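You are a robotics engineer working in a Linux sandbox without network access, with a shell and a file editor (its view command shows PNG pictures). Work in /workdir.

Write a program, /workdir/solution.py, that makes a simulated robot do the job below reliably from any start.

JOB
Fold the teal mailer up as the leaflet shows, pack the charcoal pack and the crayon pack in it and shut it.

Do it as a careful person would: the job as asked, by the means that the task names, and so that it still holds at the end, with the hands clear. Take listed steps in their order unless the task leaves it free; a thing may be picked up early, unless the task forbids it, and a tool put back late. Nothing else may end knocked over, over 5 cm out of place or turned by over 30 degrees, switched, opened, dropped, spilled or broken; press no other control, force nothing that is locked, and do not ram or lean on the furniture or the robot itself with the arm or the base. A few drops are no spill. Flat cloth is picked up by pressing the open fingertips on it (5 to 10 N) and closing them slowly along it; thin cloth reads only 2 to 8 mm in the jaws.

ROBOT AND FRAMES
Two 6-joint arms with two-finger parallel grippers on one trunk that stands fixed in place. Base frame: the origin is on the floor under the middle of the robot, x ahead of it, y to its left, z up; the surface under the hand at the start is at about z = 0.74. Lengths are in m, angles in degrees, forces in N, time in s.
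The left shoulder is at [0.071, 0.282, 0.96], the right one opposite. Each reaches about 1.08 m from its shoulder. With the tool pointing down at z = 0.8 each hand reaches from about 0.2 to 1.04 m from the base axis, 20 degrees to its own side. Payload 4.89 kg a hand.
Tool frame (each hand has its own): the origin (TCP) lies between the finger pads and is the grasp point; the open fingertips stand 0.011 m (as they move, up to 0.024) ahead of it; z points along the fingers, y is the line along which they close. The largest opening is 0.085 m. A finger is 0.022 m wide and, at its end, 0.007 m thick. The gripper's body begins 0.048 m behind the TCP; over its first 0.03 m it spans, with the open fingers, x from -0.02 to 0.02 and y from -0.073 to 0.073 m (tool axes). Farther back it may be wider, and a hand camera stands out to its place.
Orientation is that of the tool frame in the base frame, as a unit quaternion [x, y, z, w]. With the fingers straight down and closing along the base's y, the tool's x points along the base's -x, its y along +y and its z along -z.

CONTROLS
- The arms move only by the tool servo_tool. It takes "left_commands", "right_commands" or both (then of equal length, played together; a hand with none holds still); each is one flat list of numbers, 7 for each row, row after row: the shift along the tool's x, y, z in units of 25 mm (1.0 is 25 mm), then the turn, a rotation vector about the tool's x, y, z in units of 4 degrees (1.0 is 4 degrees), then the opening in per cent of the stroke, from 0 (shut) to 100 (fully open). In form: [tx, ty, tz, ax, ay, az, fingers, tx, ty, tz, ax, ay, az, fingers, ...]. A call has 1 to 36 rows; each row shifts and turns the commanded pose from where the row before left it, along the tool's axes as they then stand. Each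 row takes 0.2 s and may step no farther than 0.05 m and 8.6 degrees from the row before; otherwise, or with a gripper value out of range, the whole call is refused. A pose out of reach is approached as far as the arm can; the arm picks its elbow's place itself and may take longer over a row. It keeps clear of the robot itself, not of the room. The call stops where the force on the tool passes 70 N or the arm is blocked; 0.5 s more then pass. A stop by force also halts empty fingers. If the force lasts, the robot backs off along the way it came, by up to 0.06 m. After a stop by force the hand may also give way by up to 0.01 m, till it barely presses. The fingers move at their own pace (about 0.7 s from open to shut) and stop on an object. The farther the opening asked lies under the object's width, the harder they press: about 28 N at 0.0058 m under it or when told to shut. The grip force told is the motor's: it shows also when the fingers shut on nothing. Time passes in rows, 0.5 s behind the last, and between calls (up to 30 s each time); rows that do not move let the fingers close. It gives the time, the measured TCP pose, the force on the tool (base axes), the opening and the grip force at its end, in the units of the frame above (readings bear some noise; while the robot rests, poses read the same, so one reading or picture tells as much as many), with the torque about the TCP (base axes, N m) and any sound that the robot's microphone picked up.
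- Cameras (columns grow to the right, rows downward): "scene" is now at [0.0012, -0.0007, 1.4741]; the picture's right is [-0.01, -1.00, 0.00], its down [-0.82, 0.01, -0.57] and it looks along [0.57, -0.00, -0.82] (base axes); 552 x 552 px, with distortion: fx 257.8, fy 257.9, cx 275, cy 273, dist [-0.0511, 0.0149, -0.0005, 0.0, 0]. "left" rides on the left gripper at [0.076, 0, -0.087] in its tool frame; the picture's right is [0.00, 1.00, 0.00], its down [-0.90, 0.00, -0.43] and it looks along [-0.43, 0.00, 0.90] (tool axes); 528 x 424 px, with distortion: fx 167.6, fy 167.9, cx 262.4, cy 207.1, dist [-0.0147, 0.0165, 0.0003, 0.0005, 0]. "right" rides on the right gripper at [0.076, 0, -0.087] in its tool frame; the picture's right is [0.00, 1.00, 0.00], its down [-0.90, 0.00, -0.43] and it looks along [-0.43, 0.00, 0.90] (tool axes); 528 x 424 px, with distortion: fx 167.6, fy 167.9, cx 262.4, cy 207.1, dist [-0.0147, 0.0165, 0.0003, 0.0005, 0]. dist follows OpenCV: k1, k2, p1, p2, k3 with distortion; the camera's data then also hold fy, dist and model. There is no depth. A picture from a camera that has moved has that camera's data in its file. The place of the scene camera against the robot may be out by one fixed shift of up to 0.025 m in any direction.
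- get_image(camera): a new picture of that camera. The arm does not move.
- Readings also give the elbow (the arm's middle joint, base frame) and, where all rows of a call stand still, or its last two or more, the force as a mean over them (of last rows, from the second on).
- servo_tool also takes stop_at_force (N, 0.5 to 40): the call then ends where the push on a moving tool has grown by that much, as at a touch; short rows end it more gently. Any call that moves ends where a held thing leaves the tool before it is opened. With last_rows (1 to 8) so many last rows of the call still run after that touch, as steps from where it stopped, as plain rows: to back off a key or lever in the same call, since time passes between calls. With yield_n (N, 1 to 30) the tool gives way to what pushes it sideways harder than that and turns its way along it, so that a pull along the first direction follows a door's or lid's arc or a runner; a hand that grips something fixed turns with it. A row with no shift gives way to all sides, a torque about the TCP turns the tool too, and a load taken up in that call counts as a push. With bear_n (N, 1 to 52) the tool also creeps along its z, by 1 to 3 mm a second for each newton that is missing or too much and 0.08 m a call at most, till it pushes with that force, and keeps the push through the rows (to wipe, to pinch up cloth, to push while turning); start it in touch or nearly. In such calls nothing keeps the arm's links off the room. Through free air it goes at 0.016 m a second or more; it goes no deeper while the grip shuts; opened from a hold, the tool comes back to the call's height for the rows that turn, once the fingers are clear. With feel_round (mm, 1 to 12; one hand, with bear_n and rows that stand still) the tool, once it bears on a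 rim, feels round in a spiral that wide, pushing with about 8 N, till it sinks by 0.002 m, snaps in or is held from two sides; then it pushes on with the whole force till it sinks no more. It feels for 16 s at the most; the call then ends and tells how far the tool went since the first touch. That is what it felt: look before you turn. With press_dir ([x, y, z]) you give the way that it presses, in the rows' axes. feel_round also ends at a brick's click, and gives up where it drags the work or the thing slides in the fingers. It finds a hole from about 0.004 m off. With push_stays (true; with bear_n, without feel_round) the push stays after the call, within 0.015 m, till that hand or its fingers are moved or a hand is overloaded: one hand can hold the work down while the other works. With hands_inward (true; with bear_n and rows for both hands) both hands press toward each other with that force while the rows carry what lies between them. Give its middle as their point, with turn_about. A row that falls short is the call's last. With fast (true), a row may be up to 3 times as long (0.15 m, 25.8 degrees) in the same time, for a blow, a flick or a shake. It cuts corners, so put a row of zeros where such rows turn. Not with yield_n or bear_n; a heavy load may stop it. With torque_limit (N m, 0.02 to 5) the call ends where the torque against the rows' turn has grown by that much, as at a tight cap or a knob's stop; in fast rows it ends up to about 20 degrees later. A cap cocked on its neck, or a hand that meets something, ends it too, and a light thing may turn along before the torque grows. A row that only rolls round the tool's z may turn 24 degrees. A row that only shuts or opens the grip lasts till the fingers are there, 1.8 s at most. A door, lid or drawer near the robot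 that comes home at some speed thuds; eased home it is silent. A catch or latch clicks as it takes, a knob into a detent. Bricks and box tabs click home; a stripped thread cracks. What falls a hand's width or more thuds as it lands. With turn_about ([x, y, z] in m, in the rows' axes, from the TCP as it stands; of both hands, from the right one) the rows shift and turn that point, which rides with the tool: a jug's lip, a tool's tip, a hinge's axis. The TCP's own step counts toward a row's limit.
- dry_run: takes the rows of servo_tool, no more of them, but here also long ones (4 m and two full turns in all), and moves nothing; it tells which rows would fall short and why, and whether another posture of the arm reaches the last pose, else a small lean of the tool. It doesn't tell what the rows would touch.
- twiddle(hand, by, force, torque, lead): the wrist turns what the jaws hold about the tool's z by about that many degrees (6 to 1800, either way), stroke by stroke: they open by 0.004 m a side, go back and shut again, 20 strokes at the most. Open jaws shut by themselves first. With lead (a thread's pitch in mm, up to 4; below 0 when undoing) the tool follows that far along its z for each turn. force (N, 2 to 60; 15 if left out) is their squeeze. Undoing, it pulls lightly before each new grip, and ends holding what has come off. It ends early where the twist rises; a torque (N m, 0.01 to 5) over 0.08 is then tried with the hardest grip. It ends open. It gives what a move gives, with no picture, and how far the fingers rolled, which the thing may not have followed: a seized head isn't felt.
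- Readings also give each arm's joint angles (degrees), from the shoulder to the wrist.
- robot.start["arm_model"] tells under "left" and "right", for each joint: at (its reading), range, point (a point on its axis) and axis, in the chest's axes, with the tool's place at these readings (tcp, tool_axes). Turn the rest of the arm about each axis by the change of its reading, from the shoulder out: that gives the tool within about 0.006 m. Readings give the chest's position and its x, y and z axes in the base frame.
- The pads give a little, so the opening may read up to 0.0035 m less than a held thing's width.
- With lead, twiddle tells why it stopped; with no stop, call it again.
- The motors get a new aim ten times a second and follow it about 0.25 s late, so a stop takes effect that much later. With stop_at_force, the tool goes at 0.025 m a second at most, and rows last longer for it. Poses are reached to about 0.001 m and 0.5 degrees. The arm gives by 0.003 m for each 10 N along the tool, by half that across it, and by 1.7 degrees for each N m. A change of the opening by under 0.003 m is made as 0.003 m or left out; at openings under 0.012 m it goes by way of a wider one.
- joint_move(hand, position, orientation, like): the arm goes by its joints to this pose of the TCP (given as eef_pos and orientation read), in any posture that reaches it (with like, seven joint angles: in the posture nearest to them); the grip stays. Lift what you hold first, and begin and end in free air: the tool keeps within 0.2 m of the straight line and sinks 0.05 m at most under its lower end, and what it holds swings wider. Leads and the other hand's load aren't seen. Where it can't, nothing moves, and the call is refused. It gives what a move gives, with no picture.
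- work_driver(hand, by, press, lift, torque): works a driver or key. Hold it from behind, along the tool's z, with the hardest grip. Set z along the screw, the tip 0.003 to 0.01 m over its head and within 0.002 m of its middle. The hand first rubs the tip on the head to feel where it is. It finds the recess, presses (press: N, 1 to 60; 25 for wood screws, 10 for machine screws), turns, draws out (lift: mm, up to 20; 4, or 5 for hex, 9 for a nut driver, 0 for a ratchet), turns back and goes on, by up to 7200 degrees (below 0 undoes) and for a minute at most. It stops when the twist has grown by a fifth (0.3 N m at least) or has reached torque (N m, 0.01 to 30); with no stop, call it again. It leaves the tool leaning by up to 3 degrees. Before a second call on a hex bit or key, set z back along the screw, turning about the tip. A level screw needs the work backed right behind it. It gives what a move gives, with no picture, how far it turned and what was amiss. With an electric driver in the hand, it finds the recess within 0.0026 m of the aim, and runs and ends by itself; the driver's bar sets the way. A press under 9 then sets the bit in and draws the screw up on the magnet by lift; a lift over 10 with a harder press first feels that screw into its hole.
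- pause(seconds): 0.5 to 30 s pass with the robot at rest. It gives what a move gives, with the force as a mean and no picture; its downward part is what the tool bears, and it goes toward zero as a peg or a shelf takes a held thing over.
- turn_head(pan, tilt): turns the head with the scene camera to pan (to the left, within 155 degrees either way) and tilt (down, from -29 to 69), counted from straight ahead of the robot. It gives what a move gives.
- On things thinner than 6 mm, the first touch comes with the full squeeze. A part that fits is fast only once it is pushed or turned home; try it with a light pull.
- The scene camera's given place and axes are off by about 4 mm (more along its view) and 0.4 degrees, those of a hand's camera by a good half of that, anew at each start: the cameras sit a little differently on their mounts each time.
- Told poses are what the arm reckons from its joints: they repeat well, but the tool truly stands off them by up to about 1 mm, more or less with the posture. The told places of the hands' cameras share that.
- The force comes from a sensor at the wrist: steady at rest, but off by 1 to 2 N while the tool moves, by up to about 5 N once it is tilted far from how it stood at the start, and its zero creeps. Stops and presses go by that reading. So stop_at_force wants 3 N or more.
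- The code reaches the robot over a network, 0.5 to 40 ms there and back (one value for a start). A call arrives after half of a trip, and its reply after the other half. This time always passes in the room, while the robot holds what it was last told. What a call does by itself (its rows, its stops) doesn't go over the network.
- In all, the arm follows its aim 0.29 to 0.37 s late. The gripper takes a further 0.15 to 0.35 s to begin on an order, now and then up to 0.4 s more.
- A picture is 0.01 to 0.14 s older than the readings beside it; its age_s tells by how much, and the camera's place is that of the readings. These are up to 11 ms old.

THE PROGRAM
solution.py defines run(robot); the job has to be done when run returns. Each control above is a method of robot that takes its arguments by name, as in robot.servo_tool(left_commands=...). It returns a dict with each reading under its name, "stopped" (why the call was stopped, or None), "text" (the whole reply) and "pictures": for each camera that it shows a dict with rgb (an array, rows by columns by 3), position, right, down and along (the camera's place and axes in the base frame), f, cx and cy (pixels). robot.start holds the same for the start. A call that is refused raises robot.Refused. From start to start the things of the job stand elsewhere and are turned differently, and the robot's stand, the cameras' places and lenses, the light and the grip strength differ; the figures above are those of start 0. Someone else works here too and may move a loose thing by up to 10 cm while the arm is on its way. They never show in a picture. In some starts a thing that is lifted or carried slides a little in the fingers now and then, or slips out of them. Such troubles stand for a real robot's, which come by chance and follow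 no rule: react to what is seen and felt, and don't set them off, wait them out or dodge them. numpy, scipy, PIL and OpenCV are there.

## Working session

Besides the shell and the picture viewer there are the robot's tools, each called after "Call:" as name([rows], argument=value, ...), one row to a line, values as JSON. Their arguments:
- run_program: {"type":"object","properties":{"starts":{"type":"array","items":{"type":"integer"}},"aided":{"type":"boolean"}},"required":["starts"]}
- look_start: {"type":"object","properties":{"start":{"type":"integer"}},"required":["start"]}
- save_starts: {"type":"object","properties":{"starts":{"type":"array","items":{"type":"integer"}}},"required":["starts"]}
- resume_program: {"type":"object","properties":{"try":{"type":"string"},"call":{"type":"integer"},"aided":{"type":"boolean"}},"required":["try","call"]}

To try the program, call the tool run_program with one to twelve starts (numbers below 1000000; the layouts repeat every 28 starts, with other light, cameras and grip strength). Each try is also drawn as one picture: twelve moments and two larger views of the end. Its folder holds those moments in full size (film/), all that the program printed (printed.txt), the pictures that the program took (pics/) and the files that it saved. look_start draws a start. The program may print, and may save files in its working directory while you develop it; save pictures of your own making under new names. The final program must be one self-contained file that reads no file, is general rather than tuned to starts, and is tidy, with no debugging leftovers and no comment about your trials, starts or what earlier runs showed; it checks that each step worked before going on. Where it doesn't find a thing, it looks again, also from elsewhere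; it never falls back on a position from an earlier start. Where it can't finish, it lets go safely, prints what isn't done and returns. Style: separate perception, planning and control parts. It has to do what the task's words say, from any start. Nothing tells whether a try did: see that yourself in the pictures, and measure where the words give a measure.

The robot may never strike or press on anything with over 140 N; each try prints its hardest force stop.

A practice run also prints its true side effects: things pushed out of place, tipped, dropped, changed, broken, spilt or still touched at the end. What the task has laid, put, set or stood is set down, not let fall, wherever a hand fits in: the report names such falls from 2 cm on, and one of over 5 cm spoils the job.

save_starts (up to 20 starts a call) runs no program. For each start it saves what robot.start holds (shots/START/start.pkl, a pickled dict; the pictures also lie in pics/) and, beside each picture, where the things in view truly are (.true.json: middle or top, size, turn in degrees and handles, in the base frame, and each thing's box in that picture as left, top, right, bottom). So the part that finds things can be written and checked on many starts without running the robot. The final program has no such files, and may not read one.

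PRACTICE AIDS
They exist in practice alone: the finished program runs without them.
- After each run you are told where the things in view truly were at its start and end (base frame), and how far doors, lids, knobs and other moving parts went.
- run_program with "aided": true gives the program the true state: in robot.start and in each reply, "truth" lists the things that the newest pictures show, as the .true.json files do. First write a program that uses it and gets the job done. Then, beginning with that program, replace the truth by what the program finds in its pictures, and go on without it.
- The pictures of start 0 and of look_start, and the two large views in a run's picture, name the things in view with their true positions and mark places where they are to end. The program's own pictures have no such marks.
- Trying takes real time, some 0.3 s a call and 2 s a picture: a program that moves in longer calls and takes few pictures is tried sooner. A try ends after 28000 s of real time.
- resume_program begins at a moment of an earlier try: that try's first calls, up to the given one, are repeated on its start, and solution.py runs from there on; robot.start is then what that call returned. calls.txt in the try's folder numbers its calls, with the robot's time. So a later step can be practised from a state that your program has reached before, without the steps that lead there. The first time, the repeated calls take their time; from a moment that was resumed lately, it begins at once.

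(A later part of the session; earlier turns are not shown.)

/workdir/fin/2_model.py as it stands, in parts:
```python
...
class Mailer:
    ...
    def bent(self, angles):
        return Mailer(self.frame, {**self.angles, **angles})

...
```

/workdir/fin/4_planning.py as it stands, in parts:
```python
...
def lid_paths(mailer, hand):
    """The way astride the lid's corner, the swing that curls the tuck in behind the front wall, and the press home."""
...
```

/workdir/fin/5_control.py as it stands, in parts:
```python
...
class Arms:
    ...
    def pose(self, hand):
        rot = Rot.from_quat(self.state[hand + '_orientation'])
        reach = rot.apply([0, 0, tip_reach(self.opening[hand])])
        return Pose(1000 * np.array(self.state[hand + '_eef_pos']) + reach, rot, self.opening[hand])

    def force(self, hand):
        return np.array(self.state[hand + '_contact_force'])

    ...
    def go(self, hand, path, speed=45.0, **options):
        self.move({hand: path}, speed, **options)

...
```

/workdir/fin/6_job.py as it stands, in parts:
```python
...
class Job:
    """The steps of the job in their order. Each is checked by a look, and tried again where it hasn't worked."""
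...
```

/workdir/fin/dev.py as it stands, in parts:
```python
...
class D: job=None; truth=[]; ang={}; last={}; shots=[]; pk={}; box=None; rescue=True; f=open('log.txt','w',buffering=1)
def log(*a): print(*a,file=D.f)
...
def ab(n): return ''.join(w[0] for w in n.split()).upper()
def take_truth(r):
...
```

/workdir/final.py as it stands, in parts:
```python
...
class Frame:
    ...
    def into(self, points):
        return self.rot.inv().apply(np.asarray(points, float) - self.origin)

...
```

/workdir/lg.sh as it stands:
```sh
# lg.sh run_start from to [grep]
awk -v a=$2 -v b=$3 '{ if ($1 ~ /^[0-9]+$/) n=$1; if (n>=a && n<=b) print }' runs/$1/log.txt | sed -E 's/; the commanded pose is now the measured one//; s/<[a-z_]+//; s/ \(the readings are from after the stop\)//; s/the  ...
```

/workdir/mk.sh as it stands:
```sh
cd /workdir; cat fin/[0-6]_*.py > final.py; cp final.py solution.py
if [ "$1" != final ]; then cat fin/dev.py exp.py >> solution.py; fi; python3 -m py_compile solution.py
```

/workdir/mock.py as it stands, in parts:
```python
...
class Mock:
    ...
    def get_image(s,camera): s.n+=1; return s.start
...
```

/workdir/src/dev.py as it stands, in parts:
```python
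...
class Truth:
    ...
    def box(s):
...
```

Call:
run_program(starts=[0,9,24,15], aided=true)

```text
start 0: the program ran to its end; ended at 588 s after 259 calls; force stops 0; side effects: none; picture: runs/052_start0/film.png
truly, at the start (base frame, m): teal mailer middle [0.58, -0.016, 0.741], turned -84.0 degrees; charcoal pack middle [0.652, 0.329, 0.748], turned 64.0 degrees; teal mailer inside top [0.584, -0.016, 0.743], turned -84.0 degrees; crayon pack middle [0.484, -0.329, 0.748], turned 147.0 degrees; teal mailer right inner wall middle [0.602, -0.219, 0.741], turned to 0.0 degrees (shut 90.0, open 0.0); teal mailer right wall top middle [0.598, -0.185, 0.741], turned to 0.0 degrees (shut 90.0, open 0.0); teal mailer right front ear middle [0.51, -0.148, 0.741], turned to -0.0 degrees (shut 90.0, open 0.0); teal mailer right outer wall middle [0.595, -0.15, 0.741], turned to -0.0 degrees (shut 90.0, open 0.0); teal mailer left inner wall middle [0.559, 0.187, 0.741], turned to 0.0 degrees (shut 90.0, open 0.0); teal mailer left lid wing middle [0.737, 0.116, 0.741], turned to 0.0 degrees (shut 90.0, open 0.0); teal mailer left back ear middle [0.651, 0.116, 0.741], turned to 0.0 degrees (shut 90.0, open 0.0); teal mailer left wall top middle [0.563, 0.153, 0.741], turned to 0.0 degrees (shut 90.0, open 0.0); teal mailer right back ear middle [0.677, -0.13, 0.741], turned to 0.0 degrees (shut 90.0, open 0.0); teal mailer left outer wall middle [0.566, 0.118, 0.741], turned to -0.0 degrees (shut 90.0, open 0.0); teal mailer front wall middle [0.496, -0.025, 0.741], turned to 0.0 degrees (shut 90.0, open 0.0); teal mailer right lid wing middle [0.761, -0.113, 0.741], turned to 0.0 degrees (shut 90.0, open 0.0)
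truly, at the end (base frame, m): teal mailer middle [0.549, 0.001, 0.741], turned -89.0 degrees; charcoal pack middle [0.548, 0.001, 0.751], turned -89.0 degrees; teal mailer inside top [0.553, 0.001, 0.743], turned -89.0 degrees; teal mailer left wall top middle [0.547, 0.101, 0.804], turned to 93.0 degrees (shut 90.0, open 0.0); teal mailer right wall top middle [0.55, -0.1, 0.805], turned to 88.5 degrees (shut 90.0, open 0.0); teal mailer left outer wall middle [0.547, 0.104, 0.773], turned to 89.6 degrees (shut 90.0, open 0.0); teal mailer right back ear middle [0.579, -0.099, 0.771], turned to 89.5 degrees (shut 90.0, open 0.0); teal mailer right outer wall middle [0.55, -0.103, 0.773], turned to 89.6 degrees (shut 90.0, open 0.0); teal mailer left lid wing middle [0.548, 0.09, 0.779], turned to 95.4 degrees (shut 90.0, open 0.0); teal mailer left inner wall middle [0.547, 0.097, 0.773], turned to 86.3 degrees (shut 90.0, open 0.0); teal mailer right lid wing middle [0.551, -0.09, 0.779], turned to 94.1 degrees (shut 90.0, open 0.0); teal mailer right inner wall middle [0.55, -0.096, 0.774], turned to 90.9 degrees (shut 90.0, open 0.0); teal mailer right front ear middle [0.519, -0.1, 0.772], turned to 89.5 degrees (shut 90.0, open 0.0); teal mailer lid middle [0.549, 0.001, 0.802], turned to 91.3 degrees (shut 90.0, open 0.0); teal mailer back wall middle [0.602, 0.001, 0.773], turned to 91.2 degrees (shut 90.0, open 0.0); teal mailer tuck flap middle [0.497, 0.0, 0.772], turned to 88.3 degrees (shut 90.0, open 0.0)
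truly, parts that move: teal mailer right inner wall turns from 90 (shut) to 0 (open) degrees: 0 at the start, 0 to 109.4 on the way, 90.9 at the end; teal mailer right wall top turns from 90 (shut) to 0 (open) degrees: 0 at the start, 0 to 90 on the way, 88.5 at the end; teal mailer right front ear turns from 90 (shut) to 0 (open) degrees: -0 at the start, -5 to 150.4 on the way, 89.5 at the end; teal mailer right outer wall turns from 90 (shut) to 0 (open) degrees: -0 at the start, -0 to 89.9 on the way, 89.6 at the end; teal mailer left inner wall turns from 90 (shut) to 0 (open) degrees: 0 at the start, 0 to 108.5 on the way, 86.3 at the end; teal mailer left lid wing turns from 90 (shut) to 0 (open) degrees: 0 at the start, 0 to 165 on the way, 95.4 at the end; teal mailer left back ear turns from 90 (shut) to 0 (open) degrees: 0 at the start, -36.5 to 145.3 on the way, 89.5 at the end; teal mailer left wall top turns from 90 (shut) to 0 (open) degrees: 0 at the start, 0 to 98.8 on the way, 93 at the end
The mailer is folded, packed and shut.

start 9: the program ran to its end; ended at 784 s after 346 calls; force stops 1, the hardest at 81 N; side effects: none; picture: runs/052_start9/film.png
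truly, at the start (base frame, m): teal mailer middle [0.818, 0.061, 0.741], turned 111.0 degrees; charcoal pack middle [0.746, 0.39, 0.748], turned 9.0 degrees; teal mailer inside top [0.814, 0.06, 0.743], turned 111.0 degrees; crayon pack middle [0.913, -0.257, 0.748], turned 63.0 degrees; teal mailer right lid wing middle [0.618, 0.109, 0.741], turned to 0.0 degrees (shut 90.0, open 0.0); teal mailer right inner wall middle [0.746, 0.252, 0.741], turned to 0.0 degrees (shut 90.0, open 0.0); teal mailer right back ear middle [0.695, 0.147, 0.741], turned to 0.0 degrees (shut 90.0, open 0.0); teal mailer right wall top middle [0.758, 0.22, 0.741], turned to 0.0 degrees (shut 90.0, open 0.0); teal mailer right outer wall middle [0.77, 0.187, 0.741], turned to -0.0 degrees (shut 90.0, open 0.0)
truly, at the end (base frame, m): teal mailer middle [0.662, -0.001, 0.741], turned -92.0 degrees; charcoal pack middle [0.662, -0.005, 0.751], turned -92.0 degrees; teal mailer inside top [0.666, -0.002, 0.743], turned -92.0 degrees; crayon pack middle [0.661, -0.005, 0.768], turned 88.0 degrees; teal mailer left lid wing middle [0.661, 0.089, 0.815], turned to 94.1 degrees (shut 90.0, open 0.0); teal mailer left wall top middle [0.665, 0.099, 0.804], turned to 93.3 degrees (shut 90.0, open 0.0); teal mailer right lid wing middle [0.656, -0.092, 0.815], turned to 94.3 degrees (shut 90.0, open 0.0); teal mailer right wall top middle [0.659, -0.102, 0.804], turned to 92.4 degrees (shut 90.0, open 0.0); teal mailer left outer wall middle [0.665, 0.102, 0.773], turned to 89.6 degrees (shut 90.0, open 0.0); teal mailer right back ear middle [0.689, -0.102, 0.771], turned to 89.5 degrees (shut 90.0, open 0.0); teal mailer right outer wall middle [0.659, -0.105, 0.773], turned to 89.6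 degrees (shut 90.0, open 0.0); teal mailer right inner wall middle [0.659, -0.098, 0.773], turned to 87.0 degrees (shut 90.0, open 0.0); teal mailer right front ear middle [0.629, -0.101, 0.771], turned to 89.5 degrees (shut 90.0, open 0.0); teal mailer lid middle [0.672, -0.002, 0.834], turned to 54.3 degrees (shut 90.0, open 0.0); teal mailer tuck flap middle [0.601, 0.0, 0.863], turned to 36.7 degrees (shut 90.0, open 0.0); teal mailer back wall middle [0.715, -0.003, 0.773], turned to 91.0 degrees (shut 90.0, open 0.0)
truly, parts that move: teal mailer right lid wing turns from 90 (shut) to 0 (open) degrees: 0 at the start, 0 to 162.2 on the way, 94.3 at the end; teal mailer right inner wall turns from 90 (shut) to 0 (open) degrees: 0 at the start, -0.1 to 106.1 on the way, 87 at the end; teal mailer right back ear turns from 90 (shut) to 0 (open) degrees: 0 at the start, -37.1 to 148.1 on the way, 89.5 at the end; teal mailer right wall top turns from 90 (shut) to 0 (open) degrees: 0 at the start, 0 to 94.6 on the way, 92.4 at the end; teal mailer right outer wall turns from 90 (shut) to 0 (open) degrees: -0 at the start, -0.1 to 89.8 on the way, 89.6 at the end; teal mailer right front ear turns from 90 (shut) to 0 (open) degrees: -0 at the start, -5.1 to 150.8 on the way, 89.5 at the end; teal mailer front wall turns from 90 (shut) to 0 (open) degrees: 0 at the start, -3.2 to 137.3 on the way, 90.7 at the end; teal mailer back wall turns from 90 (shut) to 0 (open) degrees: -0 at the start, -0.5 to 151.2 on the way, 91 at the end
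the blank is not squared up yet (stopped in row 28 (right hand): the force on the tool passed its limit at 81 N (the readings are from after the stop); the commanded pose is now the measured one); backing off
the charcoal pack is not in the mailer yet (it is not between the jaws); backing off
Not done: the lid is not folded.

start 24: the program ran to its end; ended at 672 s after 302 calls; force stops 0; side effects: none; picture: runs/052_start24/film.png
truly, at the start (base frame, m): teal mailer middle [0.686, 0.015, 0.741], turned -86.0 degrees; charcoal pack middle [0.746, 0.404, 0.748], turned 44.0 degrees; teal mailer inside top [0.69, 0.015, 0.743], turned -86.0 degrees; crayon pack middle [0.819, -0.168, 0.748], turned 76.0 degrees; teal mailer right inner wall middle [0.699, -0.189, 0.741], turned to 0.0 degrees (shut 90.0, open 0.0); teal mailer right wall top middle [0.697, -0.155, 0.741], turned to 0.0 degrees (shut 90.0, open 0.0); teal mailer right outer wall middle [0.695, -0.12, 0.741], turned to -0.0 degrees (shut 90.0, open 0.0); teal mailer right front ear middle [0.61, -0.114, 0.741], turned to -0.0 degrees (shut 90.0, open 0.0); teal mailer right back ear middle [0.778, -0.103, 0.741], turned to 0.0 degrees (shut 90.0, open 0.0); teal mailer front wall middle [0.601, 0.009, 0.741], turned to 0.0 degrees (shut 90.0, open 0.0); teal mailer right lid wing middle [0.863, -0.089, 0.741], turned to 0.0 degrees (shut 90.0, open 0.0); teal mailer back wall middle [0.771, 0.021, 0.741], turned to -0.0 degrees (shut 90.0, open 0.0); teal mailer left inner wall middle [0.672, 0.219, 0.741], turned to 0.0 degrees (shut 90.0, open 0.0); teal mailer left front ear middle [0.593, 0.133, 0.741], turned to -0.0 degrees (shut 90.0, open 0.0); teal mailer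 left wall top middle [0.674, 0.184, 0.741], turned to 0.0 degrees (shut 90.0, open 0.0); teal mailer lid middle [0.855, 0.026, 0.741], turned to -0.0 degrees (shut 90.0, open 0.0)
truly, at the end (base frame, m): teal mailer middle [0.664, 0.0, 0.741], turned -90.0 degrees; charcoal pack middle [0.662, 0.0, 0.751], turned -90.0 degrees; teal mailer inside top [0.668, 0.0, 0.743], turned -90.0 degrees; crayon pack middle [0.663, -0.001, 0.768], turned 89.0 degrees; teal mailer left lid wing middle [0.661, 0.091, 0.816], turned to 92.9 degrees (shut 90.0, open 0.0); teal mailer right lid wing middle [0.659, -0.091, 0.816], turned to 91.9 degrees (shut 90.0, open 0.0); teal mailer left wall top middle [0.664, 0.1, 0.804], turned to 93.1 degrees (shut 90.0, open 0.0); teal mailer right wall top middle [0.663, -0.1, 0.805], turned to 88.5 degrees (shut 90.0, open 0.0); teal mailer left outer wall middle [0.664, 0.103, 0.773], turned to 89.6 degrees (shut 90.0, open 0.0); teal mailer right back ear middle [0.692, -0.1, 0.771], turned to 89.5 degrees (shut 90.0, open 0.0); teal mailer right outer wall middle [0.663, -0.104, 0.773], turned to 89.6 degrees (shut 90.0, open 0.0); teal mailer right inner wall middle [0.663, -0.096, 0.774], turned to 90.8 degrees (shut 90.0, open 0.0); teal mailer right front ear middle [0.633, -0.1, 0.771], turned to 89.5 degrees (shut 90.0, open 0.0); teal mailer lid middle [0.674, 0.0, 0.835], turned to 53.5 degrees (shut 90.0, open 0.0); teal mailer tuck flap middle [0.606, 0.0, 0.853], turned to 60.3 degrees (shut 90.0, open 0.0); teal mailer back wall middle [0.717, 0.0, 0.773], turned to 91.1 degrees (shut 90.0, open 0.0)
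truly, parts that move: teal mailer right inner wall turns from 90 (shut) to 0 (open) degrees: 0 at the start, 0 to 105.5 on the way, 90.8 at the end; teal mailer right wall top turns from 90 (shut) to 0 (open) degrees: 0 at the start, 0 to 91.2 on the way, 88.5 at the end; teal mailer right outer wall turns from 90 (shut) to 0 (open) degrees: -0 at the start, -0 to 89.7 on the way, 89.6 at the end; teal mailer right front ear turns from 90 (shut) to 0 (open) degrees: -0 at the start, -4.3 to 147 on the way, 89.5 at the end; teal mailer right back ear turns from 90 (shut) to 0 (open) degrees: 0 at the start, -38.6 to 147.9 on the way, 89.5 at the end; teal mailer front wall turns from 90 (shut) to 0 (open) degrees: 0 at the start, -3 to 136.9 on the way, 90.9 at the end; teal mailer right lid wing turns from 90 (shut) to 0 (open) degrees: 0 at the start, 0 to 159.4 on the way, 91.9 at the end; teal mailer back wall turns from 90 (shut) to 0 (open) degrees: -0 at the start, -0.3 to 151.6 on the way, 91.1 at the end
Not done: the lid is not folded.

start 15: the program ran to its end; ended at 703 s after 316 calls; force stops 0; side effects: none; picture: runs/052_start15/film.png
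truly, at the start (base frame, m): teal mailer middle [0.716, 0.149, 0.741], turned 33.0 degrees; charcoal pack middle [0.735, 0.517, 0.748], turned 54.0 degrees; teal mailer inside top [0.714, 0.152, 0.743], turned 33.0 degrees; crayon pack middle [0.566, -0.14, 0.748], turned 112.0 degrees; teal mailer tuck flap middle [0.58, 0.358, 0.741], turned to -0.0 degrees (shut 90.0, open 0.0); teal mailer lid middle [0.624, 0.291, 0.741], turned to -0.0 degrees (shut 90.0, open 0.0); teal mailer left lid wing middle [0.527, 0.228, 0.741], turned to 0.0 degrees (shut 90.0, open 0.0); teal mailer right lid wing middle [0.72, 0.354, 0.741], turned to 0.0 degrees (shut 90.0, open 0.0); teal mailer left inner wall middle [0.546, 0.037, 0.741], turned to 0.0 degrees (shut 90.0, open 0.0); teal mailer left front ear middle [0.659, 0.011, 0.741], turned to -0.0 degrees (shut 90.0, open 0.0); teal mailer left wall top middle [0.574, 0.056, 0.741], turned to 0.0 degrees (shut 90.0, open 0.0); teal mailer back wall middle [0.669, 0.221, 0.741], turned to -0.0 degrees (shut 90.0, open 0.0); teal mailer left back ear middle [0.567, 0.151, 0.741], turned to 0.0 degrees (shut 90.0, open 0.0); teal mailer left outer wall middle [0.603, 0.075, 0.741], turned to -0.0 degrees (shut 90.0, open 0.0); teal mailer right back ear middle [0.774, 0.287, 0.741], turned to 0.0 degrees (shut 90.0, open 0.0); teal mailer front wall middle [0.763, 0.077, 0.741], turned to 0.0 degrees (shut 90.0, open 0.0)
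truly, at the end (base frame, m): teal mailer middle [0.616, -0.004, 0.741], turned -90.0 degrees; charcoal pack middle [0.617, -0.004, 0.751], turned -90.0 degrees; teal mailer inside top [0.62, -0.004, 0.743], turned -90.0 degrees; crayon pack middle [0.617, -0.005, 0.768], turned -91.0 degrees; teal mailer left lid wing middle [0.613, 0.087, 0.815], turned to 93.5 degrees (shut 90.0, open 0.0); teal mailer left wall top middle [0.616, 0.096, 0.804], turned to 93.2 degrees (shut 90.0, open 0.0); teal mailer right lid wing middle [0.612, -0.095, 0.815], turned to 92.3 degrees (shut 90.0, open 0.0); teal mailer right wall top middle [0.616, -0.104, 0.804], turned to 91.8 degrees (shut 90.0, open 0.0); teal mailer left outer wall middle [0.616, 0.1, 0.773], turned to 89.6 degrees (shut 90.0, open 0.0); teal mailer right back ear middle [0.645, -0.104, 0.771], turned to 89.5 degrees (shut 90.0, open 0.0); teal mailer right outer wall middle [0.616, -0.107, 0.773], turned to 89.6 degrees (shut 90.0, open 0.0); teal mailer right inner wall middle [0.616, -0.1, 0.773], turned to 87.6 degrees (shut 90.0, open 0.0); teal mailer right front ear middle [0.586, -0.104, 0.771], turned to 89.5 degrees (shut 90.0, open 0.0); teal mailer lid middle [0.626, -0.004, 0.834], turned to 54.2 degrees (shut 90.0, open 0.0); teal mailer tuck flap middle [0.555, -0.004, 0.864], turned to 35.8 degrees (shut 90.0, open 0.0); teal mailer back wall middle [0.669, -0.004, 0.773], turned to 91.0 degrees (shut 90.0, open 0.0)
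truly, parts that move: teal mailer tuck flap turns from 90 (shut) to 0 (open) degrees: -0 at the start, -0 to 131.5 on the way, 35.8 at the end; teal mailer lid turns from 90 (shut) to 0 (open) degrees: -0 at the start, -64.9 to 91 on the way, 54.2 at the end; teal mailer left lid wing turns from 90 (shut) to 0 (open) degrees: 0 at the start, 0 to 162.3 on the way, 93.5 at the end; teal mailer right lid wing turns from 90 (shut) to 0 (open) degrees: 0 at the start, 0 to 160.2 on the way, 92.3 at the end; teal mailer left inner wall turns from 90 (shut) to 0 (open) degrees: 0 at the start, -0.4 to 106.3 on the way, 86.1 at the end; teal mailer left front ear turns from 90 (shut) to 0 (open) degrees: -0 at the start, -4.9 to 147.2 on the way, 89.5 at the end; teal mailer left wall top turns from 90 (shut) to 0 (open) degrees: 0 at the start, -0.1 to 98.6 on the way, 93.2 at the end; teal mailer back wall turns from 90 (shut) to 0 (open) degrees: -0 at the start, -0.3 to 151.4 on the way, 91 at the end
Not done: the lid is not folded.
```

```bash
cd /workdir; cp final.py backup_052.py; ./lg.sh 052_start0 244 300; echo; ./lg.sh 052_start24 250 280; echo; ./lg.sh 052_start15 262 290; echo; ./lg.sh 052_start9 292 318
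```

```text
244 shut_lid:4 L[-109 -15 104]F1w0 |[-0.1 -0.1 0.2] 
245 shut_lid:5 L[-109 -15 91]F2w0 |[-0.1 -0.1 0.2] 
246 shut_lid:5 L[-109 -15 69]F2w0 |[-0.1 -0.1 0.2] 
247 shut_lid:5 L[-109 -14 62]F28w0 |[-0.1 -0.1 0.2] 
248 shut_lid:5 L[-109 -14 62]F24w0 |[-0.1 -0.1 0.2] 
249 shut_lid:6 R[-30 83 236]F1w85 |[-0.1 -0.1 0.2] 
250 shut_lid:7 R[-30 82 140]F1w85 |[-0.1 -0.1 0.2] 
251 shut_lid:8 R[-31 -30 84]F4w37 BW=91 L=65 T=113 |[0.1 -0.2 -0.] 
252 shut_lid:9 R[-31 -62 55]F10w72 L=91 T=88 |[0.1 -0.2 -0.] 
253 shut_lid:11 R[-32 -62 154]F1w70 |[0.1 -0.2 -0.] 
254 shut_lid:12 L[-109 -16 121]F1w0 |[0.1 -0.2 -0.] 
255 shut_lid:13 L[-168 55 219]F1w0 R[170 56 220]F1w0 |[0.1 -0.4 -0.1] 
256 look:3 R[170 56 220]F1w0 |[0.1 -0.4 -0.1] 
 SEE 257 right [138 0] L=90 err[0.3 -0.7 0.1] LW-5 RW-4
258 leave:6 L[-288 58 239]F1w0 R[289 56 240]F0w0 |[-0.3 0.7 -0.1] 
mounts {'scene': array([5.1, -2.1, -5.2, 0.2, 0.7, -0.3]), 'left': array([0.4, -1.8, -1.3, 0.1, -0.2, -0.1]), 'right': array([0.4, 3.3, -5.5, -0. , -0.2, 0.1])}
angles {'RIW': 91, 'RWT': 88, 'RFE': 90, 'ROW': 90, 'LIW': 86, 'LW': 95, 'LBE': 90, 'LWT': 93, 'RBE': 90, 'LOW': 90, 'FW': 89, 'RW': 94, 'BW': 91, 'L': 91, 'LFE': 90, 'T': 88}

250 shut_lid:6 R[-30 83 235]F1w85 |[0.1 1. 0.3] 
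251 shut_lid:7 R[-30 84 139]F1w85 |[0.1 1. 0.3] 
252 shut_lid:8 R[-31 -26 92]F17w60 L=50 T=102 |[0.6 0.9 0.1] 
253 shut_lid:9 R[-31 -60 60]F18w73 L=87 T=46 |[0.6 0.9 0.1] 
254 shut_lid:11 R[-31 -59 159]F2w71 L=51 T=60 |[0.6 0.9 0.1] 
255 shut_lid:12 L[-108 -15 120]F2w0 |[0.6 0.9 0.1] 
256 shut_lid:13 L[-168 55 217]F0w0 R[169 56 220]F1w0 |[0.5 0.6 -0.] 
257 look:3 R[169 56 220]F1w0 |[0.5 0.6 -0.] 
 SEE 258 right [99 1] L=51 err[-0.3 -1.5 0.1] 
259 shut_lid:4 L[-109 -16 103]F1w0 |[0.4 1.8 0.] 
260 shut_lid:5 L[-109 -15 91]F1w0 |[0.4 1.8 0.] 
261 shut_lid:5 L[-109 -16 70]F1w0 |[0.4 1.8 0.] 
262 shut_lid:5 L[-108 -16 62]F23w0 |[0.4 1.8 0.] 
263 shut_lid:5 L[-109 -16 62]F23w0 |[0.4 1.8 0.] 
264 shut_lid:6 R[-29 51 233]F0w85 |[0.4 1.8 0.] 
265 shut_lid:7 R[-29 51 151]F1w85 |[0.4 1.8 0.] 
266 shut_lid:8 R[-29 -32 85]F11w36 BW=87 L=84 T=68 |[0.3 3. 0.5] 
267 shut_lid:9 R[-29 -59 59]F21w73 BW=91 L=87 T=42 |[0.3 3. 0.5] 
268 shut_lid:11 R[-28 -58 157]F1w70 L=53 T=60 |[0.3 2.9 0.8] 
269 shut_lid:12 L[-108 -17 119]F2w0 |[0.3 2.9 0.8] 
270 shut_lid:13 L[-169 56 215]F1w0 R[170 55 219]F0w0 |[0.3 2.5 0.5] 
271 look:3 R[170 55 219]F0w0 |[0.3 2.5 0.5] 
 SEE 272 right [99 1] L=53 err[0.1 -0.3 -0.2] 
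273 shut_lid:4 L[-108 -16 103]F2w0 |[-0. 0.6 0.5] 
274 shut_lid:5 L[-108 -15 91]F1w0 |[-0. 0.6 0.5] 
275 shut_lid:5 L[-108 -15 70]F1w0 |[-0. 0.6 0.5] 
276 shut_lid:5 L[-108 -15 63]F23w0 |[-0. 0.7 0.1] 
277 shut_lid:5 L[-108 -15 63]F23w0 |[-0. 0.7 0.1] 
278 shut_lid:6 R[-30 50 234]F1w85 |[-0. 0.7 0.1] 
279 shut_lid:7 R[-30 51 153]F1w85 |[-0. 0.7 0.1] 
280 shut_lid:8 R[-30 -32 86]F10w36 BW=87 L=85 RWT=89 T=65 |[-0. 1.6 0.5] 

262 shut_lid:5 L[-108 -14 62]F24w0 |[1.1 0.2 0.3] 
263 shut_lid:6 R[-29 83 235]F0w85 |[1.1 0.2 0.3] 
264 shut_lid:7 R[-31 83 139]F1w85 |[1.1 0.2 0.3] 
265 shut_lid:8 R[-32 -27 93]F16w60 L=49 T=100 |[1.1 0.2 0.3] 
266 shut_lid:9 R[-31 -65 59]F31w76 BW=88 L=91 T=9 |[1.8 1.2 0.8] 
267 shut_lid:11 R[-31 -64 135]F1w60 BW=90 L=54 RWT=92 T=30 |[1.8 1.2 0.8] stopped in row 5 (right hand): the held thing left the tool 
268 shut_lid:11 R[-30 -66 159]F0w70 |[1.8 1.2 0.8] 
269 shut_lid:12 L[-108 -15 120]F0w0 |[1.8 1.2 0.8] 
270 shut_lid:13 L[-170 56 219]F1w0 R[170 55 218]F1w0 |[1.7 1.2 0.8] 
271 look:3 R[170 55 218]F1w0 |[1.7 1.2 0.8] 
 SEE 272 right [68 28] L=54 err[-0.8 0. -0.3] T+57 RESCUED
273 shut_lid:4 L[-108 -15 103]F1w0 |[0.1 -0. 0.] 
274 shut_lid:5 L[-109 -15 90]F0w0 |[0.1 -0. 0.] 
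275 shut_lid:5 L[-109 -15 70]F1w0 |[0.1 -0. 0.] 
276 shut_lid:5 L[-109 -15 63]F22w0 |[0.1 -0. 0.] 
277 shut_lid:5 L[-108 -15 63]F23w0 |[0.1 -0. 0.] 
278 shut_lid:6 R[-31 50 235]F1w85 |[0.1 -0. 0.] 
279 shut_lid:7 R[-30 50 153]F0w85 |[0.1 -0. 0.] 
280 shut_lid:8 R[-30 -30 83]F1w36 L=87 T=32 |[0.1 -0. 0.] 
281 shut_lid:9 R[-30 -61 59]F16w73 T=24 |[0.1 -0. 0.] 
282 shut_lid:11 R[-30 -62 158]F1w71 L=54 T=36 |[0.1 -0. 0.] 
283 shut_lid:12 L[-107 -17 121]F1w0 |[0.1 -0. 0.] 
284 shut_lid:13 L[-167 56 218]F1w0 R[170 56 220]F1w0 |[-0. -0.3 -0.3] 
285 look:3 R[170 56 220]F1w0 |[-0. -0.3 -0.3] 
 SEE 286 right [68 29] L=55 err[-0.8 -0.6 0.3] T+52 RESCUED
287 shut_lid:4 L[-109 -16 103]F1w0 |[0.1 0.3 0.3] 
288 shut_lid:5 L[-109 -16 90]F1w0 |[0.1 0.3 0.3] 
289 shut_lid:5 L[-109 -15 69]F1w0 |[0.1 0.3 0.3] 
290 shut_lid:5 L[-109 -15 63]F24w0 |[0.1 0.3 0.3] 

292 shut_lid:6 R[-30 82 234]F1w85 |[1.3 1. 0.4] 
293 shut_lid:7 R[-30 82 141]F1w85 |[1.3 1. 0.4] 
294 shut_lid:8 R[-30 -26 93]F15w60 L=49 T=102 |[1.5 0.9 0.2] 
295 shut_lid:9 R[-30 -66 59]F29w76 BW=88 L=91 T=10 |[1.5 1. 0.] 
296 shut_lid:11 R[-29 -65 147]F1w70 BW=90 L=54 T=31 |[1.5 1. 0.] stopped in row 5 (right hand): the held thing left the tool 
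297 shut_lid:11 R[-30 -66 159]F2w70 |[1.5 1. 0.] 
298 shut_lid:12 L[-108 -16 119]F2w0 |[1.5 0.9 0.2] 
299 shut_lid:13 L[-170 57 218]F1w0 R[168 56 219]F0w0 |[1.2 0.6 0.1] 
300 look:3 R[168 56 219]F1w0 |[1.2 0.6 0.1] 
 SEE 301 right [69 27] L=54 err[-0.8 -0.3 -0.3] T+57 LW-4 RESCUED
302 shut_lid:4 L[-109 -15 103]F1w0 |[0.2 0.1 -0.] 
303 shut_lid:5 L[-109 -15 90]F1w0 |[0.2 0.1 -0.] 
304 shut_lid:5 L[-109 -16 69]F1w0 |[0.3 0.2 0.1] 
305 shut_lid:5 L[-109 -16 62]F24w0 |[0.3 0.4 -0.1] 
306 shut_lid:5 L[-109 -15 62]F23w0 |[0.3 0.4 -0.1] 
307 shut_lid:6 R[-29 51 235]F0w85 |[0.3 0.4 -0.1] 
308 shut_lid:7 R[-29 51 153]F1w85 |[0.3 0.4 -0.1] 
309 shut_lid:8 R[-30 -29 84]F1w36 L=86 |[0.3 0.4 -0.2] 
310 shut_lid:9 R[-31 -61 59]F15w72 T=26 |[0.3 0.4 -0.2] 
311 shut_lid:11 R[-31 -61 159]F2w70 L=54 T=37 |[0.3 0.4 -0.2] 
312 shut_lid:12 L[-108 -17 119]F2w0 |[0.3 0.4 -0.2] 
313 shut_lid:13 L[-170 56 219]F1w0 R[170 55 219]F1w0 |[0.3 0.3 -0.3] 
314 look:3 R[170 55 219]F1w0 |[0.3 0.3 -0.3] 
 SEE 315 right [66 29] L=56 err[-1.2 -1.4 0.2] T+51 LW-4 RESCUED
316 shut_lid:4 L[-108 -15 104]F1w0 |[0.1 0. 0.] 
317 shut_lid:5 L[-108 -16 91]F1w0 |[0.1 0. 0.] 
318 shut_lid:5 L[-108 -16 70]F1w0 |[-0. 0. 0.] 
```

View /workdir/runs/052_start0/film.png

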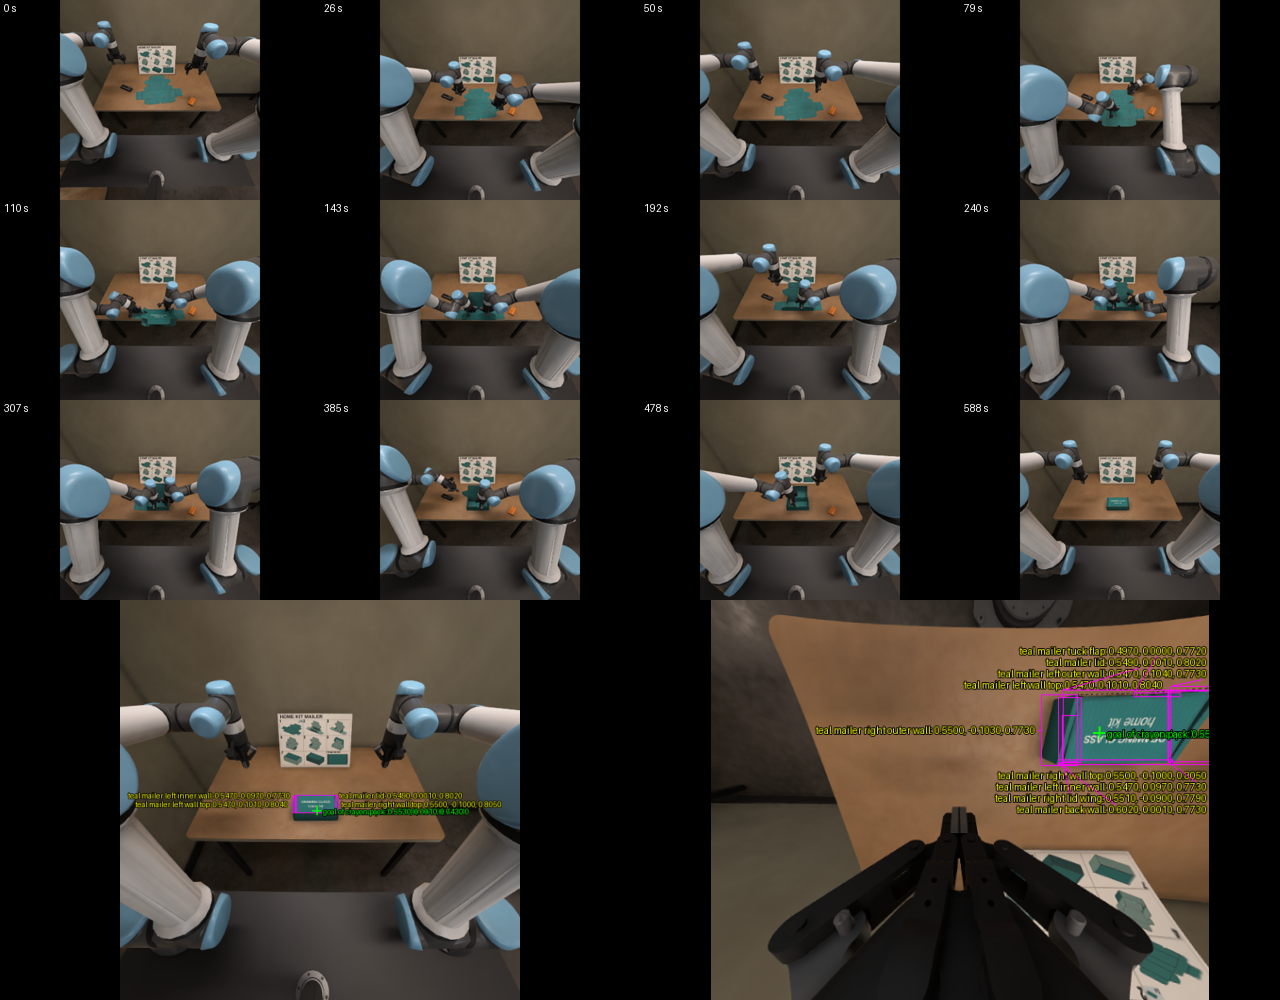

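```bash
cd /workdir && sed -n '248,254p' runs/052_start24/calls.txt | cut -c1-200; cat > exp.py <<'E'
def setup(self, hands=None):
    take_truth(self.robot.get_image(camera='scene')); take_truth(self.robot.get_image(camera='right'))
    self.box=D.box; self.flat=False
def do(self):
    setup(self); arms=self.arms; hand='right'
    arms.opening['right']=85; arms.aim['right']=arms.pose('right'); arms.pressing={'left'}
    self.box=self.box.bent({'lid':-33})
    log({ab(k):v for k,v in D.ang.items()})
    above, ready, swing, home = lid_paths(self.box, hand)
    for p in swing:
        D.last={k:v for k,v in D.last.items() if k not in('lid','tuck')}
        arms.go(hand,p,8.0); log('   cmd',self.box.frame.into(p.tip).round(),round(p.opening),'F',self.box.frame.rot.inv().apply(arms.force(hand)),'grip',arms.state['right_gripper_force'],{ab(k):v for k,v in D.ang.items() if 'wing' in k})
Job.do=do; Job.leave=lambda self:None
E
bash mk.sh
```

```text
248 530.5 s servo_tool
249 532.1 s servo_tool
250 533.3 s servo_tool
251 537.2 s servo_tool
252 541.6 s servo_tool
253 549.2 s servo_tool
254 555.3 s servo_tool
```

```bash
cd /workdir && grep -E "^25[0-2] " runs/052_start24/log.txt | cut -c1-60
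```

```text
250 537s shut_lid:6 R[-30 83 235]F1w85 |[0.1 1. 0.3]   
251 542s shut_lid:7 R[-30 84 139]F1w85 |[0.1 1. 0.3]   
252 549s shut_lid:8 R[-31 -26 92]F17w60 L=50 T=102 |[0.6 0.9
```

Call:
resume_program(try="052_start24", call=252, aided=true)

```text
start 24: the program ran to its end; ended at 562 s after 20 calls; force stops 0; side effects: home box lid is still touched; home box flap is still touched; home box left side is still touched; home box left roll is still touched; picture: runs/053_start24/film.png
truly, at the start (base frame, m): teal mailer middle [0.686, 0.015, 0.741], turned -86.0 degrees; charcoal pack middle [0.746, 0.404, 0.748], turned 44.0 degrees; teal mailer inside top [0.69, 0.015, 0.743], turned -86.0 degrees; crayon pack middle [0.819, -0.168, 0.748], turned 76.0 degrees; teal mailer right inner wall middle [0.699, -0.189, 0.741], turned to 0.0 degrees (shut 90.0, open 0.0); teal mailer right wall top middle [0.697, -0.155, 0.741], turned to 0.0 degrees (shut 90.0, open 0.0); teal mailer right outer wall middle [0.695, -0.12, 0.741], turned to -0.0 degrees (shut 90.0, open 0.0); teal mailer right front ear middle [0.61, -0.114, 0.741], turned to -0.0 degrees (shut 90.0, open 0.0); teal mailer right back ear middle [0.778, -0.103, 0.741], turned to 0.0 degrees (shut 90.0, open 0.0); teal mailer front wall middle [0.601, 0.009, 0.741], turned to 0.0 degrees (shut 90.0, open 0.0); teal mailer right lid wing middle [0.863, -0.089, 0.741], turned to 0.0 degrees (shut 90.0, open 0.0); teal mailer back wall middle [0.771, 0.021, 0.741], turned to -0.0 degrees (shut 90.0, open 0.0); teal mailer left inner wall middle [0.672, 0.219, 0.741], turned to 0.0 degrees (shut 90.0, open 0.0); teal mailer left front ear middle [0.593, 0.133, 0.741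], turned to -0.0 degrees (shut 90.0, open 0.0); teal mailer left wall top middle [0.674, 0.184, 0.741], turned to 0.0 degrees (shut 90.0, open 0.0); teal mailer lid middle [0.855, 0.026, 0.741], turned to -0.0 degrees (shut 90.0, open 0.0)
truly, at the end (base frame, m): teal mailer middle [0.66, 0.0, 0.741], turned -92.0 degrees; charcoal pack middle [0.658, 0.0, 0.751], turned -92.0 degrees; teal mailer inside top [0.664, 0.0, 0.743], turned -92.0 degrees; crayon pack middle [0.659, -0.001, 0.768], turned 88.0 degrees; teal mailer left wall top middle [0.663, 0.1, 0.804], turned to 93.1 degrees (shut 90.0, open 0.0); teal mailer left lid wing middle [0.658, 0.091, 0.804], turned to 93.0 degrees (shut 90.0, open 0.0); teal mailer tuck flap middle [0.616, 0.002, 0.817], turned to 111.6 degrees (shut 90.0, open 0.0); teal mailer left outer wall middle [0.663, 0.103, 0.773], turned to 89.9 degrees (shut 90.0, open 0.0); teal mailer left front ear middle [0.633, 0.101, 0.772], turned to 89.5 degrees (shut 90.0, open 0.0); teal mailer left inner wall middle [0.663, 0.096, 0.773], turned to 86.2 degrees (shut 90.0, open 0.0); teal mailer lid middle [0.664, 0.0, 0.825], turned to 65.9 degrees (shut 90.0, open 0.0); teal mailer left back ear middle [0.693, 0.099, 0.771], turned to 89.5 degrees (shut 90.0, open 0.0); teal mailer front wall middle [0.606, 0.002, 0.773], turned to 89.6 degrees (shut 90.0, open 0.0); teal mailer back wall middle [0.713, -0.002, 0.773], turned to 91.2 degrees (shut 90.0, open 0.0); teal mailer right lid wing middle [0.652, -0.091, 0.804], turned to 92.0 degrees (shut 90.0, open 0.0); teal mailer right wall top middle [0.657, -0.1, 0.805], turned to 89.8 degrees (shut 90.0, open 0.0)
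truly, parts that move: teal mailer right inner wall turns from 90 (shut) to 0 (open) degrees: 0 at the start, 0 to 105.5 on the way, 89.4 at the end; teal mailer right wall top turns from 90 (shut) to 0 (open) degrees: 0 at the start, 0 to 91.2 on the way, 89.8 at the end; teal mailer right outer wall turns from 90 (shut) to 0 (open) degrees: -0 at the start, -0 to 89.7 on the way, 89.6 at the end; teal mailer right front ear turns from 90 (shut) to 0 (open) degrees: -0 at the start, -4.3 to 147 on the way, 89.5 at the end; teal mailer right back ear turns from 90 (shut) to 0 (open) degrees: 0 at the start, -38.6 to 147.9 on the way, 89.5 at the end; teal mailer front wall turns from 90 (shut) to 0 (open) degrees: 0 at the start, -3 to 136.9 on the way, 89.6 at the end; teal mailer right lid wing turns from 90 (shut) to 0 (open) degrees: 0 at the start, 0 to 159.4 on the way, 92 at the end; teal mailer back wall turns from 90 (shut) to 0 (open) degrees: -0 at the start, -0.3 to 151.6 on the way, 91.2 at the end
The mailer is folded, packed and shut.
```

```bash
cd /workdir && cat runs/053_start24/log.txt | cut -c1-170
```

```text
{'LWT': 93.1, 'T': 75.1, 'L': -35.9, 'LOW': 89.7, 'LFE': 89.5, 'LIW': 86.3, 'LW': 93.0, 'LBE': 89.5, 'BW': 90.0, 'RW': 92.0, 'FW': 89.6, 'RWT': 89.9}
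1 543s  R[-30 70 140]F1w85 BW=91 FW=90 LBE=90 LFE=90 LIW=86 LOW=90 LWT=93 LW=93 L=-34 RWT=90 RW=92 T=75 |[0. 0. 0.]   
   cmd [-30.  70. 140.] 85 F [ 0.6  1.1 -0.3] grip 0.0 {'LW': 93.0, 'RW': 92.0}
2 544s  R[-30 52 148]F1w85 L=-23 T=75 |[ 0.2 0. -0. ]   
   cmd [-30.  53. 148.] 85 F [ 0.4  1.3 -0.5] grip 0.2 {'LW': 93.0, 'RW': 92.0}
3 545s  R[-30 33 153]F2w85 L=-13 T=75 |[ 0.2 0. -0. ]   
   cmd [-30.  33. 153.] 85 F [ 0.6  2.  -1. ] grip 0.8 {'LW': 93.0, 'RW': 92.0}
4 546s  R[-30 13 154]F2w85 T=75 |[ 0.2 0. -0. ]   
   cmd [-30.  13. 155.] 85 F [-0.2  1.9 -1. ] grip 0.4 {'LW': 93.0, 'RW': 92.0}
5 548s  R[-31 -9 144]F2w85 L=13 T=75 |[ 0.2 0. -0. ]   
   cmd [-30.  -8. 145.] 85 F [0.1 2.  0.4] grip 0.9 {'LW': 93.0, 'RW': 92.0}
6 549s  R[-31 -19 138]F2w76 L=26 T=75 |[ 0.2 0. -0. ]   
   cmd [-30. -19. 138.] 75 F [-0.2  2.1  0.6] grip 1.7 {'LW': 93.0, 'RW': 92.0}
7 551s  R[-30 -11 134]F2w50 L=32 T=78 |[ 0.2 0. -0. ]   
   cmd [-30. -11. 134.] 49 F [1.1 1.5 0.1] grip 0.8 {'LW': 93.0, 'RW': 92.0}
8 552s  R[-30 -11 134]F2w50 L=32 T=78 |[ 0.2 0. -0. ]   
   cmd [-30. -11. 134.] 49 F [1.5 1.4 0.2] grip 0.9 {'LW': 93.0, 'RW': 92.0}
9 553s  R[-31 -17 122]F2w42 L=40 T=96 |[ 0.2 0. -0. ]   
   cmd [-30. -16. 121.] 43 F [-0.8  1.2  1.5] grip 0.8 {'LW': 93.0, 'RW': 92.0}
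10 554s  R[-31 -17 122]F2w43 L=40 T=96 |[ 0.2 0. -0. ]   
   cmd [-30. -16. 121.] 43 F [-0.8  1.   2. ] grip 0.9 {'LW': 93.0, 'RW': 92.0}
11 555s  R[-30 -17 112]F4w36 L=45 T=114 |[ 0.5 -0.1 -0.2]   
   cmd [-30. -17. 111.] 35 F [-0.1 -0.   3.5] grip 1.5 {'LW': 93.0, 'RW': 92.0}
12 556s  R[-30 -17 112]F4w36 L=45 T=114 |[ 0.5 -0.1 -0.2]   
   cmd [-30. -17. 111.] 35 F [-0.2  0.2  3.7] grip 1.5 {'LW': 93.0, 'RW': 92.0}
13 557s  R[-30 -22 103]F3w36 L=52 T=114 |[ 0.5 -0.1 -0.2]   
   cmd [-30. -23. 102.] 35 F [-0.1  0.6  3. ] grip 2.0 {'LW': 93.0, 'RW': 92.0}
14 558s  R[-30 -23 103]F3w36 L=52 T=114 |[ 0.5 -0.1 -0.2]   
   cmd [-30. -23. 102.] 35 F [0.2 0.6 3.4] grip 1.9 {'LW': 93.0, 'RW': 92.0}
15 559s  R[-30 -27 93]F4w36 L=59 T=113 |[ 0.5 -0.1 -0.2]   
   cmd [-30. -27.  92.] 35 F [1.1 0.1 3.6] grip 2.4 {'LW': 93.0, 'RW': 92.0}
16 560s  R[-30 -27 93]F3w36 L=59 T=113 |[ 0.5 -0.1 -0.2]   
   cmd [-30. -27.  92.] 35 F [0.7 0.8 3.3] grip 2.6 {'LW': 93.0, 'RW': 92.0}
17 561s  R[-30 -30 84]F4w36 L=66 T=112 |[ 0.5 -0.1 -0.2]   
   cmd [-30. -30.  84.] 36 F [1.  0.6 3.9] grip 2.9 {'LW': 93.0, 'RW': 92.0}
18 562s  R[-30 -30 84]F4w36 L=66 T=112 |[ 0.5 -0.1 -0.2]   
   cmd [-30. -30.  84.] 36 F [1.1 0.7 3.6] grip 3.1 {'LW': 93.0, 'RW': 92.0}
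mounts {'scene': array([0., 0., 0., 0., 0., 0.]), 'left': array([0., 0., 0., 0., 0., 0.]), 'right': array([0., 0., 0., 0., 0., 0.])}
angles {'LWT': 93, 'T': 112, 'L': 66, 'LOW': 90, 'LFE': 90, 'LIW': 86, 'LW': 93, 'LBE': 90, 'BW': 91, 'RW': 92, 'FW': 90, 'RWT': 90}
```

```bash
cd /workdir && ./lg.sh 052_start9 0 40; ./lg.sh 052_start9 248 285
```

```text
1 overview:2 
 SEE 2 scene [202 63] err[-13.7 26.5 -0.3] 
 EDGE scene ((531.5), -89.42)
3 look:3 L[107 -30 230]F0w0 |[14. -26.1 -0.] 
 SEE 4 left [276 39] err[-0.7 4. -0.2] 
 EDGE scene ((543.3), -89.86)
 PACK 2 ch scene [-3.4 -2.5 1.]
 PACK 2 cr scene [3.6 -0.4 1.]
6 pick_up:7 R[-329 15 109]F1w85 |[0.7 -4. 0.2] 
 PACK 7 cr right [0.4 1.3 1.]
8 pick_up:16 R[-330 19 29]F1w76 |[0.7 -4. 0.2] 
9 pick_up:17 R[-329 18 6]F1w76 |[0.7 -4. 0.2] 
10 pick_up:18 R[-329 19 5]F1w52 |[0.7 -4. 0.2] cr[913. -256. 751.]t0 
11 pick_up:19 R[-329 19 20]F1w52 |[0.7 -4. 0.2] cr[912. -256. 766.]t0 
12 set_down:3 R[-357 101 21]F1w52 |[0.7 -4. 0.2] cr[846. -311. 767.]t0 
13 set_down:5 R[-357 100 7]F1w52 |[0.7 -4. 0.2] cr[846. -311. 753.]t1 
14 set_down:6 R[-356 100 109]F1w76 |[0.7 -4. 0.2] cr[846. -311. 748.]t0 
 PACK 15 cr right [-0. 2. -1.]
16 set_down:8 R[-136 63 228]F0w0 |[0.7 -4. 0.2] 
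17 slide:2 L[183 130 2]F1w0 R[-150 29 -1]F3w0 |[14.7 78. 37.7] 
18 slide:2 L[149 246 112]F0w0 R[-79 -33 109]F0w0 |[33.8 104.2 72.] 
19 slide:4 L[-48 -73 229]F1w0 R[-35 187 227]F0w0 |[-2.1 1.4 -0.4] 
20 look:3 R[-35 187 227]F0w0 |[-2.1 1.4 -0.4] 
 SEE 21 right [245 52] err[3.2 -1.8 -0.1] 
22 slide:2 L[-121 -103 3]F1w0 R[171 100 -5]F6w0 |[11.8 -4.5 7.2] stopped in row 28 (right hand): LIMIT at 81 N 
23 back_off:7 L[-122 -103 109]F1w0 |[11.2 -4.9 6.9] 
24 withdraw:2 L[-48 -72 228]F0w0 |[11.2 -4.9 6.9] 
25 back_off:7 R[168 99 110]F1w0 |[11.2 -4.9 6.9] 
26 withdraw:2 R[-36 187 229]F0w0 |[11.2 -4.8 6.9] 
27 look:3 R[-36 187 229]F0w0 |[11.2 -4.8 6.9] 
 SEE 28 right [237 56] err[2.6 -1.8 0.] 
29 slide:2 L[-27 -134 3]F6w0 R[91 185 2]F7w0 |[31.1 23.4 38.5] 
30 slide:2 L[91 -116 110]F1w0 R[2 226 110]F1w0 |[40.1 47.5 66.1] 
31 slide:4 L[-129 96 228]F0w0 R[130 95 229]F0w0 |[-7.6 5.3 -14.5] 
32 look:3 R[130 96 229]F0w0 |[-7.6 5.3 -14.5] 
 SEE 33 right [321 32] err[-0.5 -3.2 0.1] 
34 slide:2 L[-130 -110 110]F1w0 R[148 110 111]F1w0 |[4.4 2.7 9.5] 
35 slide:4 L[-130 96 229]F1w0 R[130 95 229]F0w0 |[-3.8 3.9 -4.8] 
36 look:3 R[130 95 229]F1w0 |[-3.8 3.9 -4.8] 
 SEE 37 right [327 32] err[-1.4 -2.6 0.] 
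38 calibrate:4 R[325 122 229]F0w0 |[1.2 2.3 -0.2] 
39 calibrate:6 L[-73 91 119]F0w0 |[1.2 2.3 -0.2] 
248 pick_up:7 L[-394 77 110]F1w85 |[1.4 0.3 0.1] 
 PACK 249 ch left None
250 pick_up:12 L[-394 77 220]F1w85 |[1.4 0.3 0.1] 
251 overview:2 L[-516 -190 292]F0w0 R[523 -167 290]F1w0 |[1.2 0.3 0.2] 
 PACK 252 ch scene [4. -1.9 1.]
253 pick_up:7 L[-186 -51 110]F0w85 |[1.3 0.3 0.1] 
 PACK 254 ch left [-5. -0.1 1.]
255 pick_up:16 L[-195 -50 31]F1w76 |[1.3 0.3 0.1] 
256 pick_up:17 L[-195 -51 7]F1w76 |[1.3 0.3 0.1] 
257 pick_up:18 L[-195 -50 7]F1w44 |[1.3 0.3 0.1] 
258 pick_up:19 L[-196 -50 22]F1w44 |[1.3 0.3 0.1] ch[613. 191. 764.]t0 
259 look:3 R[169 55 219]F1w0 |[1.3 0.3 0.1] 
 SEE 260 right [134 13] err[-1.2 -0.3 -0.3] 
261 pack:12 L[-215 -50 97]F1w44 |[1.5 0.3 0.3] ch[614. 211. 839.]t1 
262 pack:14 L[-0 -0 87]F1w44 |[1.2 0.3 0.3] ch[659. -5. 829.]t1 
263 pack:18 L[-0 1 26]F1w44 |[1.3 0.3 0.3] ch[659. -5. 768.]t0 
264 pack:24 L[-0 0 20]F1w44 |[1.3 0.3 0.3] ch[659. -5. 762.]t1 
265 pack:25 L[-0 0 31]F1w50 |[1. 3.3 0.3] ch[662. -5. 751.]t0 
266 pack:26 L[-0 -50 131]F1w20 |[1.1 3.3 0.3] 
267 withdraw:2 L[-170 56 219]F1w0 |[1. 3.3 0.3] 
268 look:3 L[-170 56 219]F1w0 |[1. 3.3 0.3] 
 SEE 269 left [133 25] err[0.6 -1.4 -0.5] 
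 PACK 269 ch left [1.6 -1.4 -0.6]
270 pick_up:7 R[300 195 110]F1w85 |[-0.6 1.4 0.5] 
 PACK 271 cr right [-1. 1. 1.]
272 pick_up:16 R[301 194 30]F1w76 |[-0.7 1.4 0.5] 
273 pick_up:17 R[301 194 7]F1w76 |[-0.7 1.4 0.5] 
274 pick_up:18 R[301 194 7]F2w52 |[-0.7 1.4 0.5] cr[846. -309. 751.]t0 
275 pick_up:19 R[301 194 22]F2w52 |[-0.7 1.4 0.5] cr[846. -309. 766.]t0 
276 look:3 L[-170 56 220]F1w0 |[-0.7 1.4 0.5] 
 SEE 277 left [134 17] err[1.2 -1.8 -0.5] 
278 pack:12 R[216 -50 97]F2w52 |[-1.2 1.7 0.5] cr[604. -218. 841.]t0 
279 pack:14 R[1 -0 85]F1w52 |[-1.3 1.7 0.5] cr[660. -5. 829.]t0 
280 pack:18 R[1 0 34]F1w52 |[-1.2 1.7 0.5] cr[661. -5. 778.]t0 
281 pack:24 R[2 -0 28]F1w52 |[-1.2 1.7 0.5] cr[661. -5. 772.]t0 
282 pack:25 R[1 -0 40]F1w56 |[-1.2 1.7 0.5] cr[661. -5. 768.]t0 
283 pack:26 R[2 -50 128]F1w20 |[-1.3 1.7 0.5] 
284 withdraw:2 R[171 56 218]F1w0 |[-1.2 1.7 0.5] 
285 look:3 R[171 56 218]F1w0 |[-1.2 1.7 0.5] 
 SEE 286 right [135 39] err[-1.2 -0.9 -0.4] 
 PACK 286 cr right [2.3 -0. -0.5]
```

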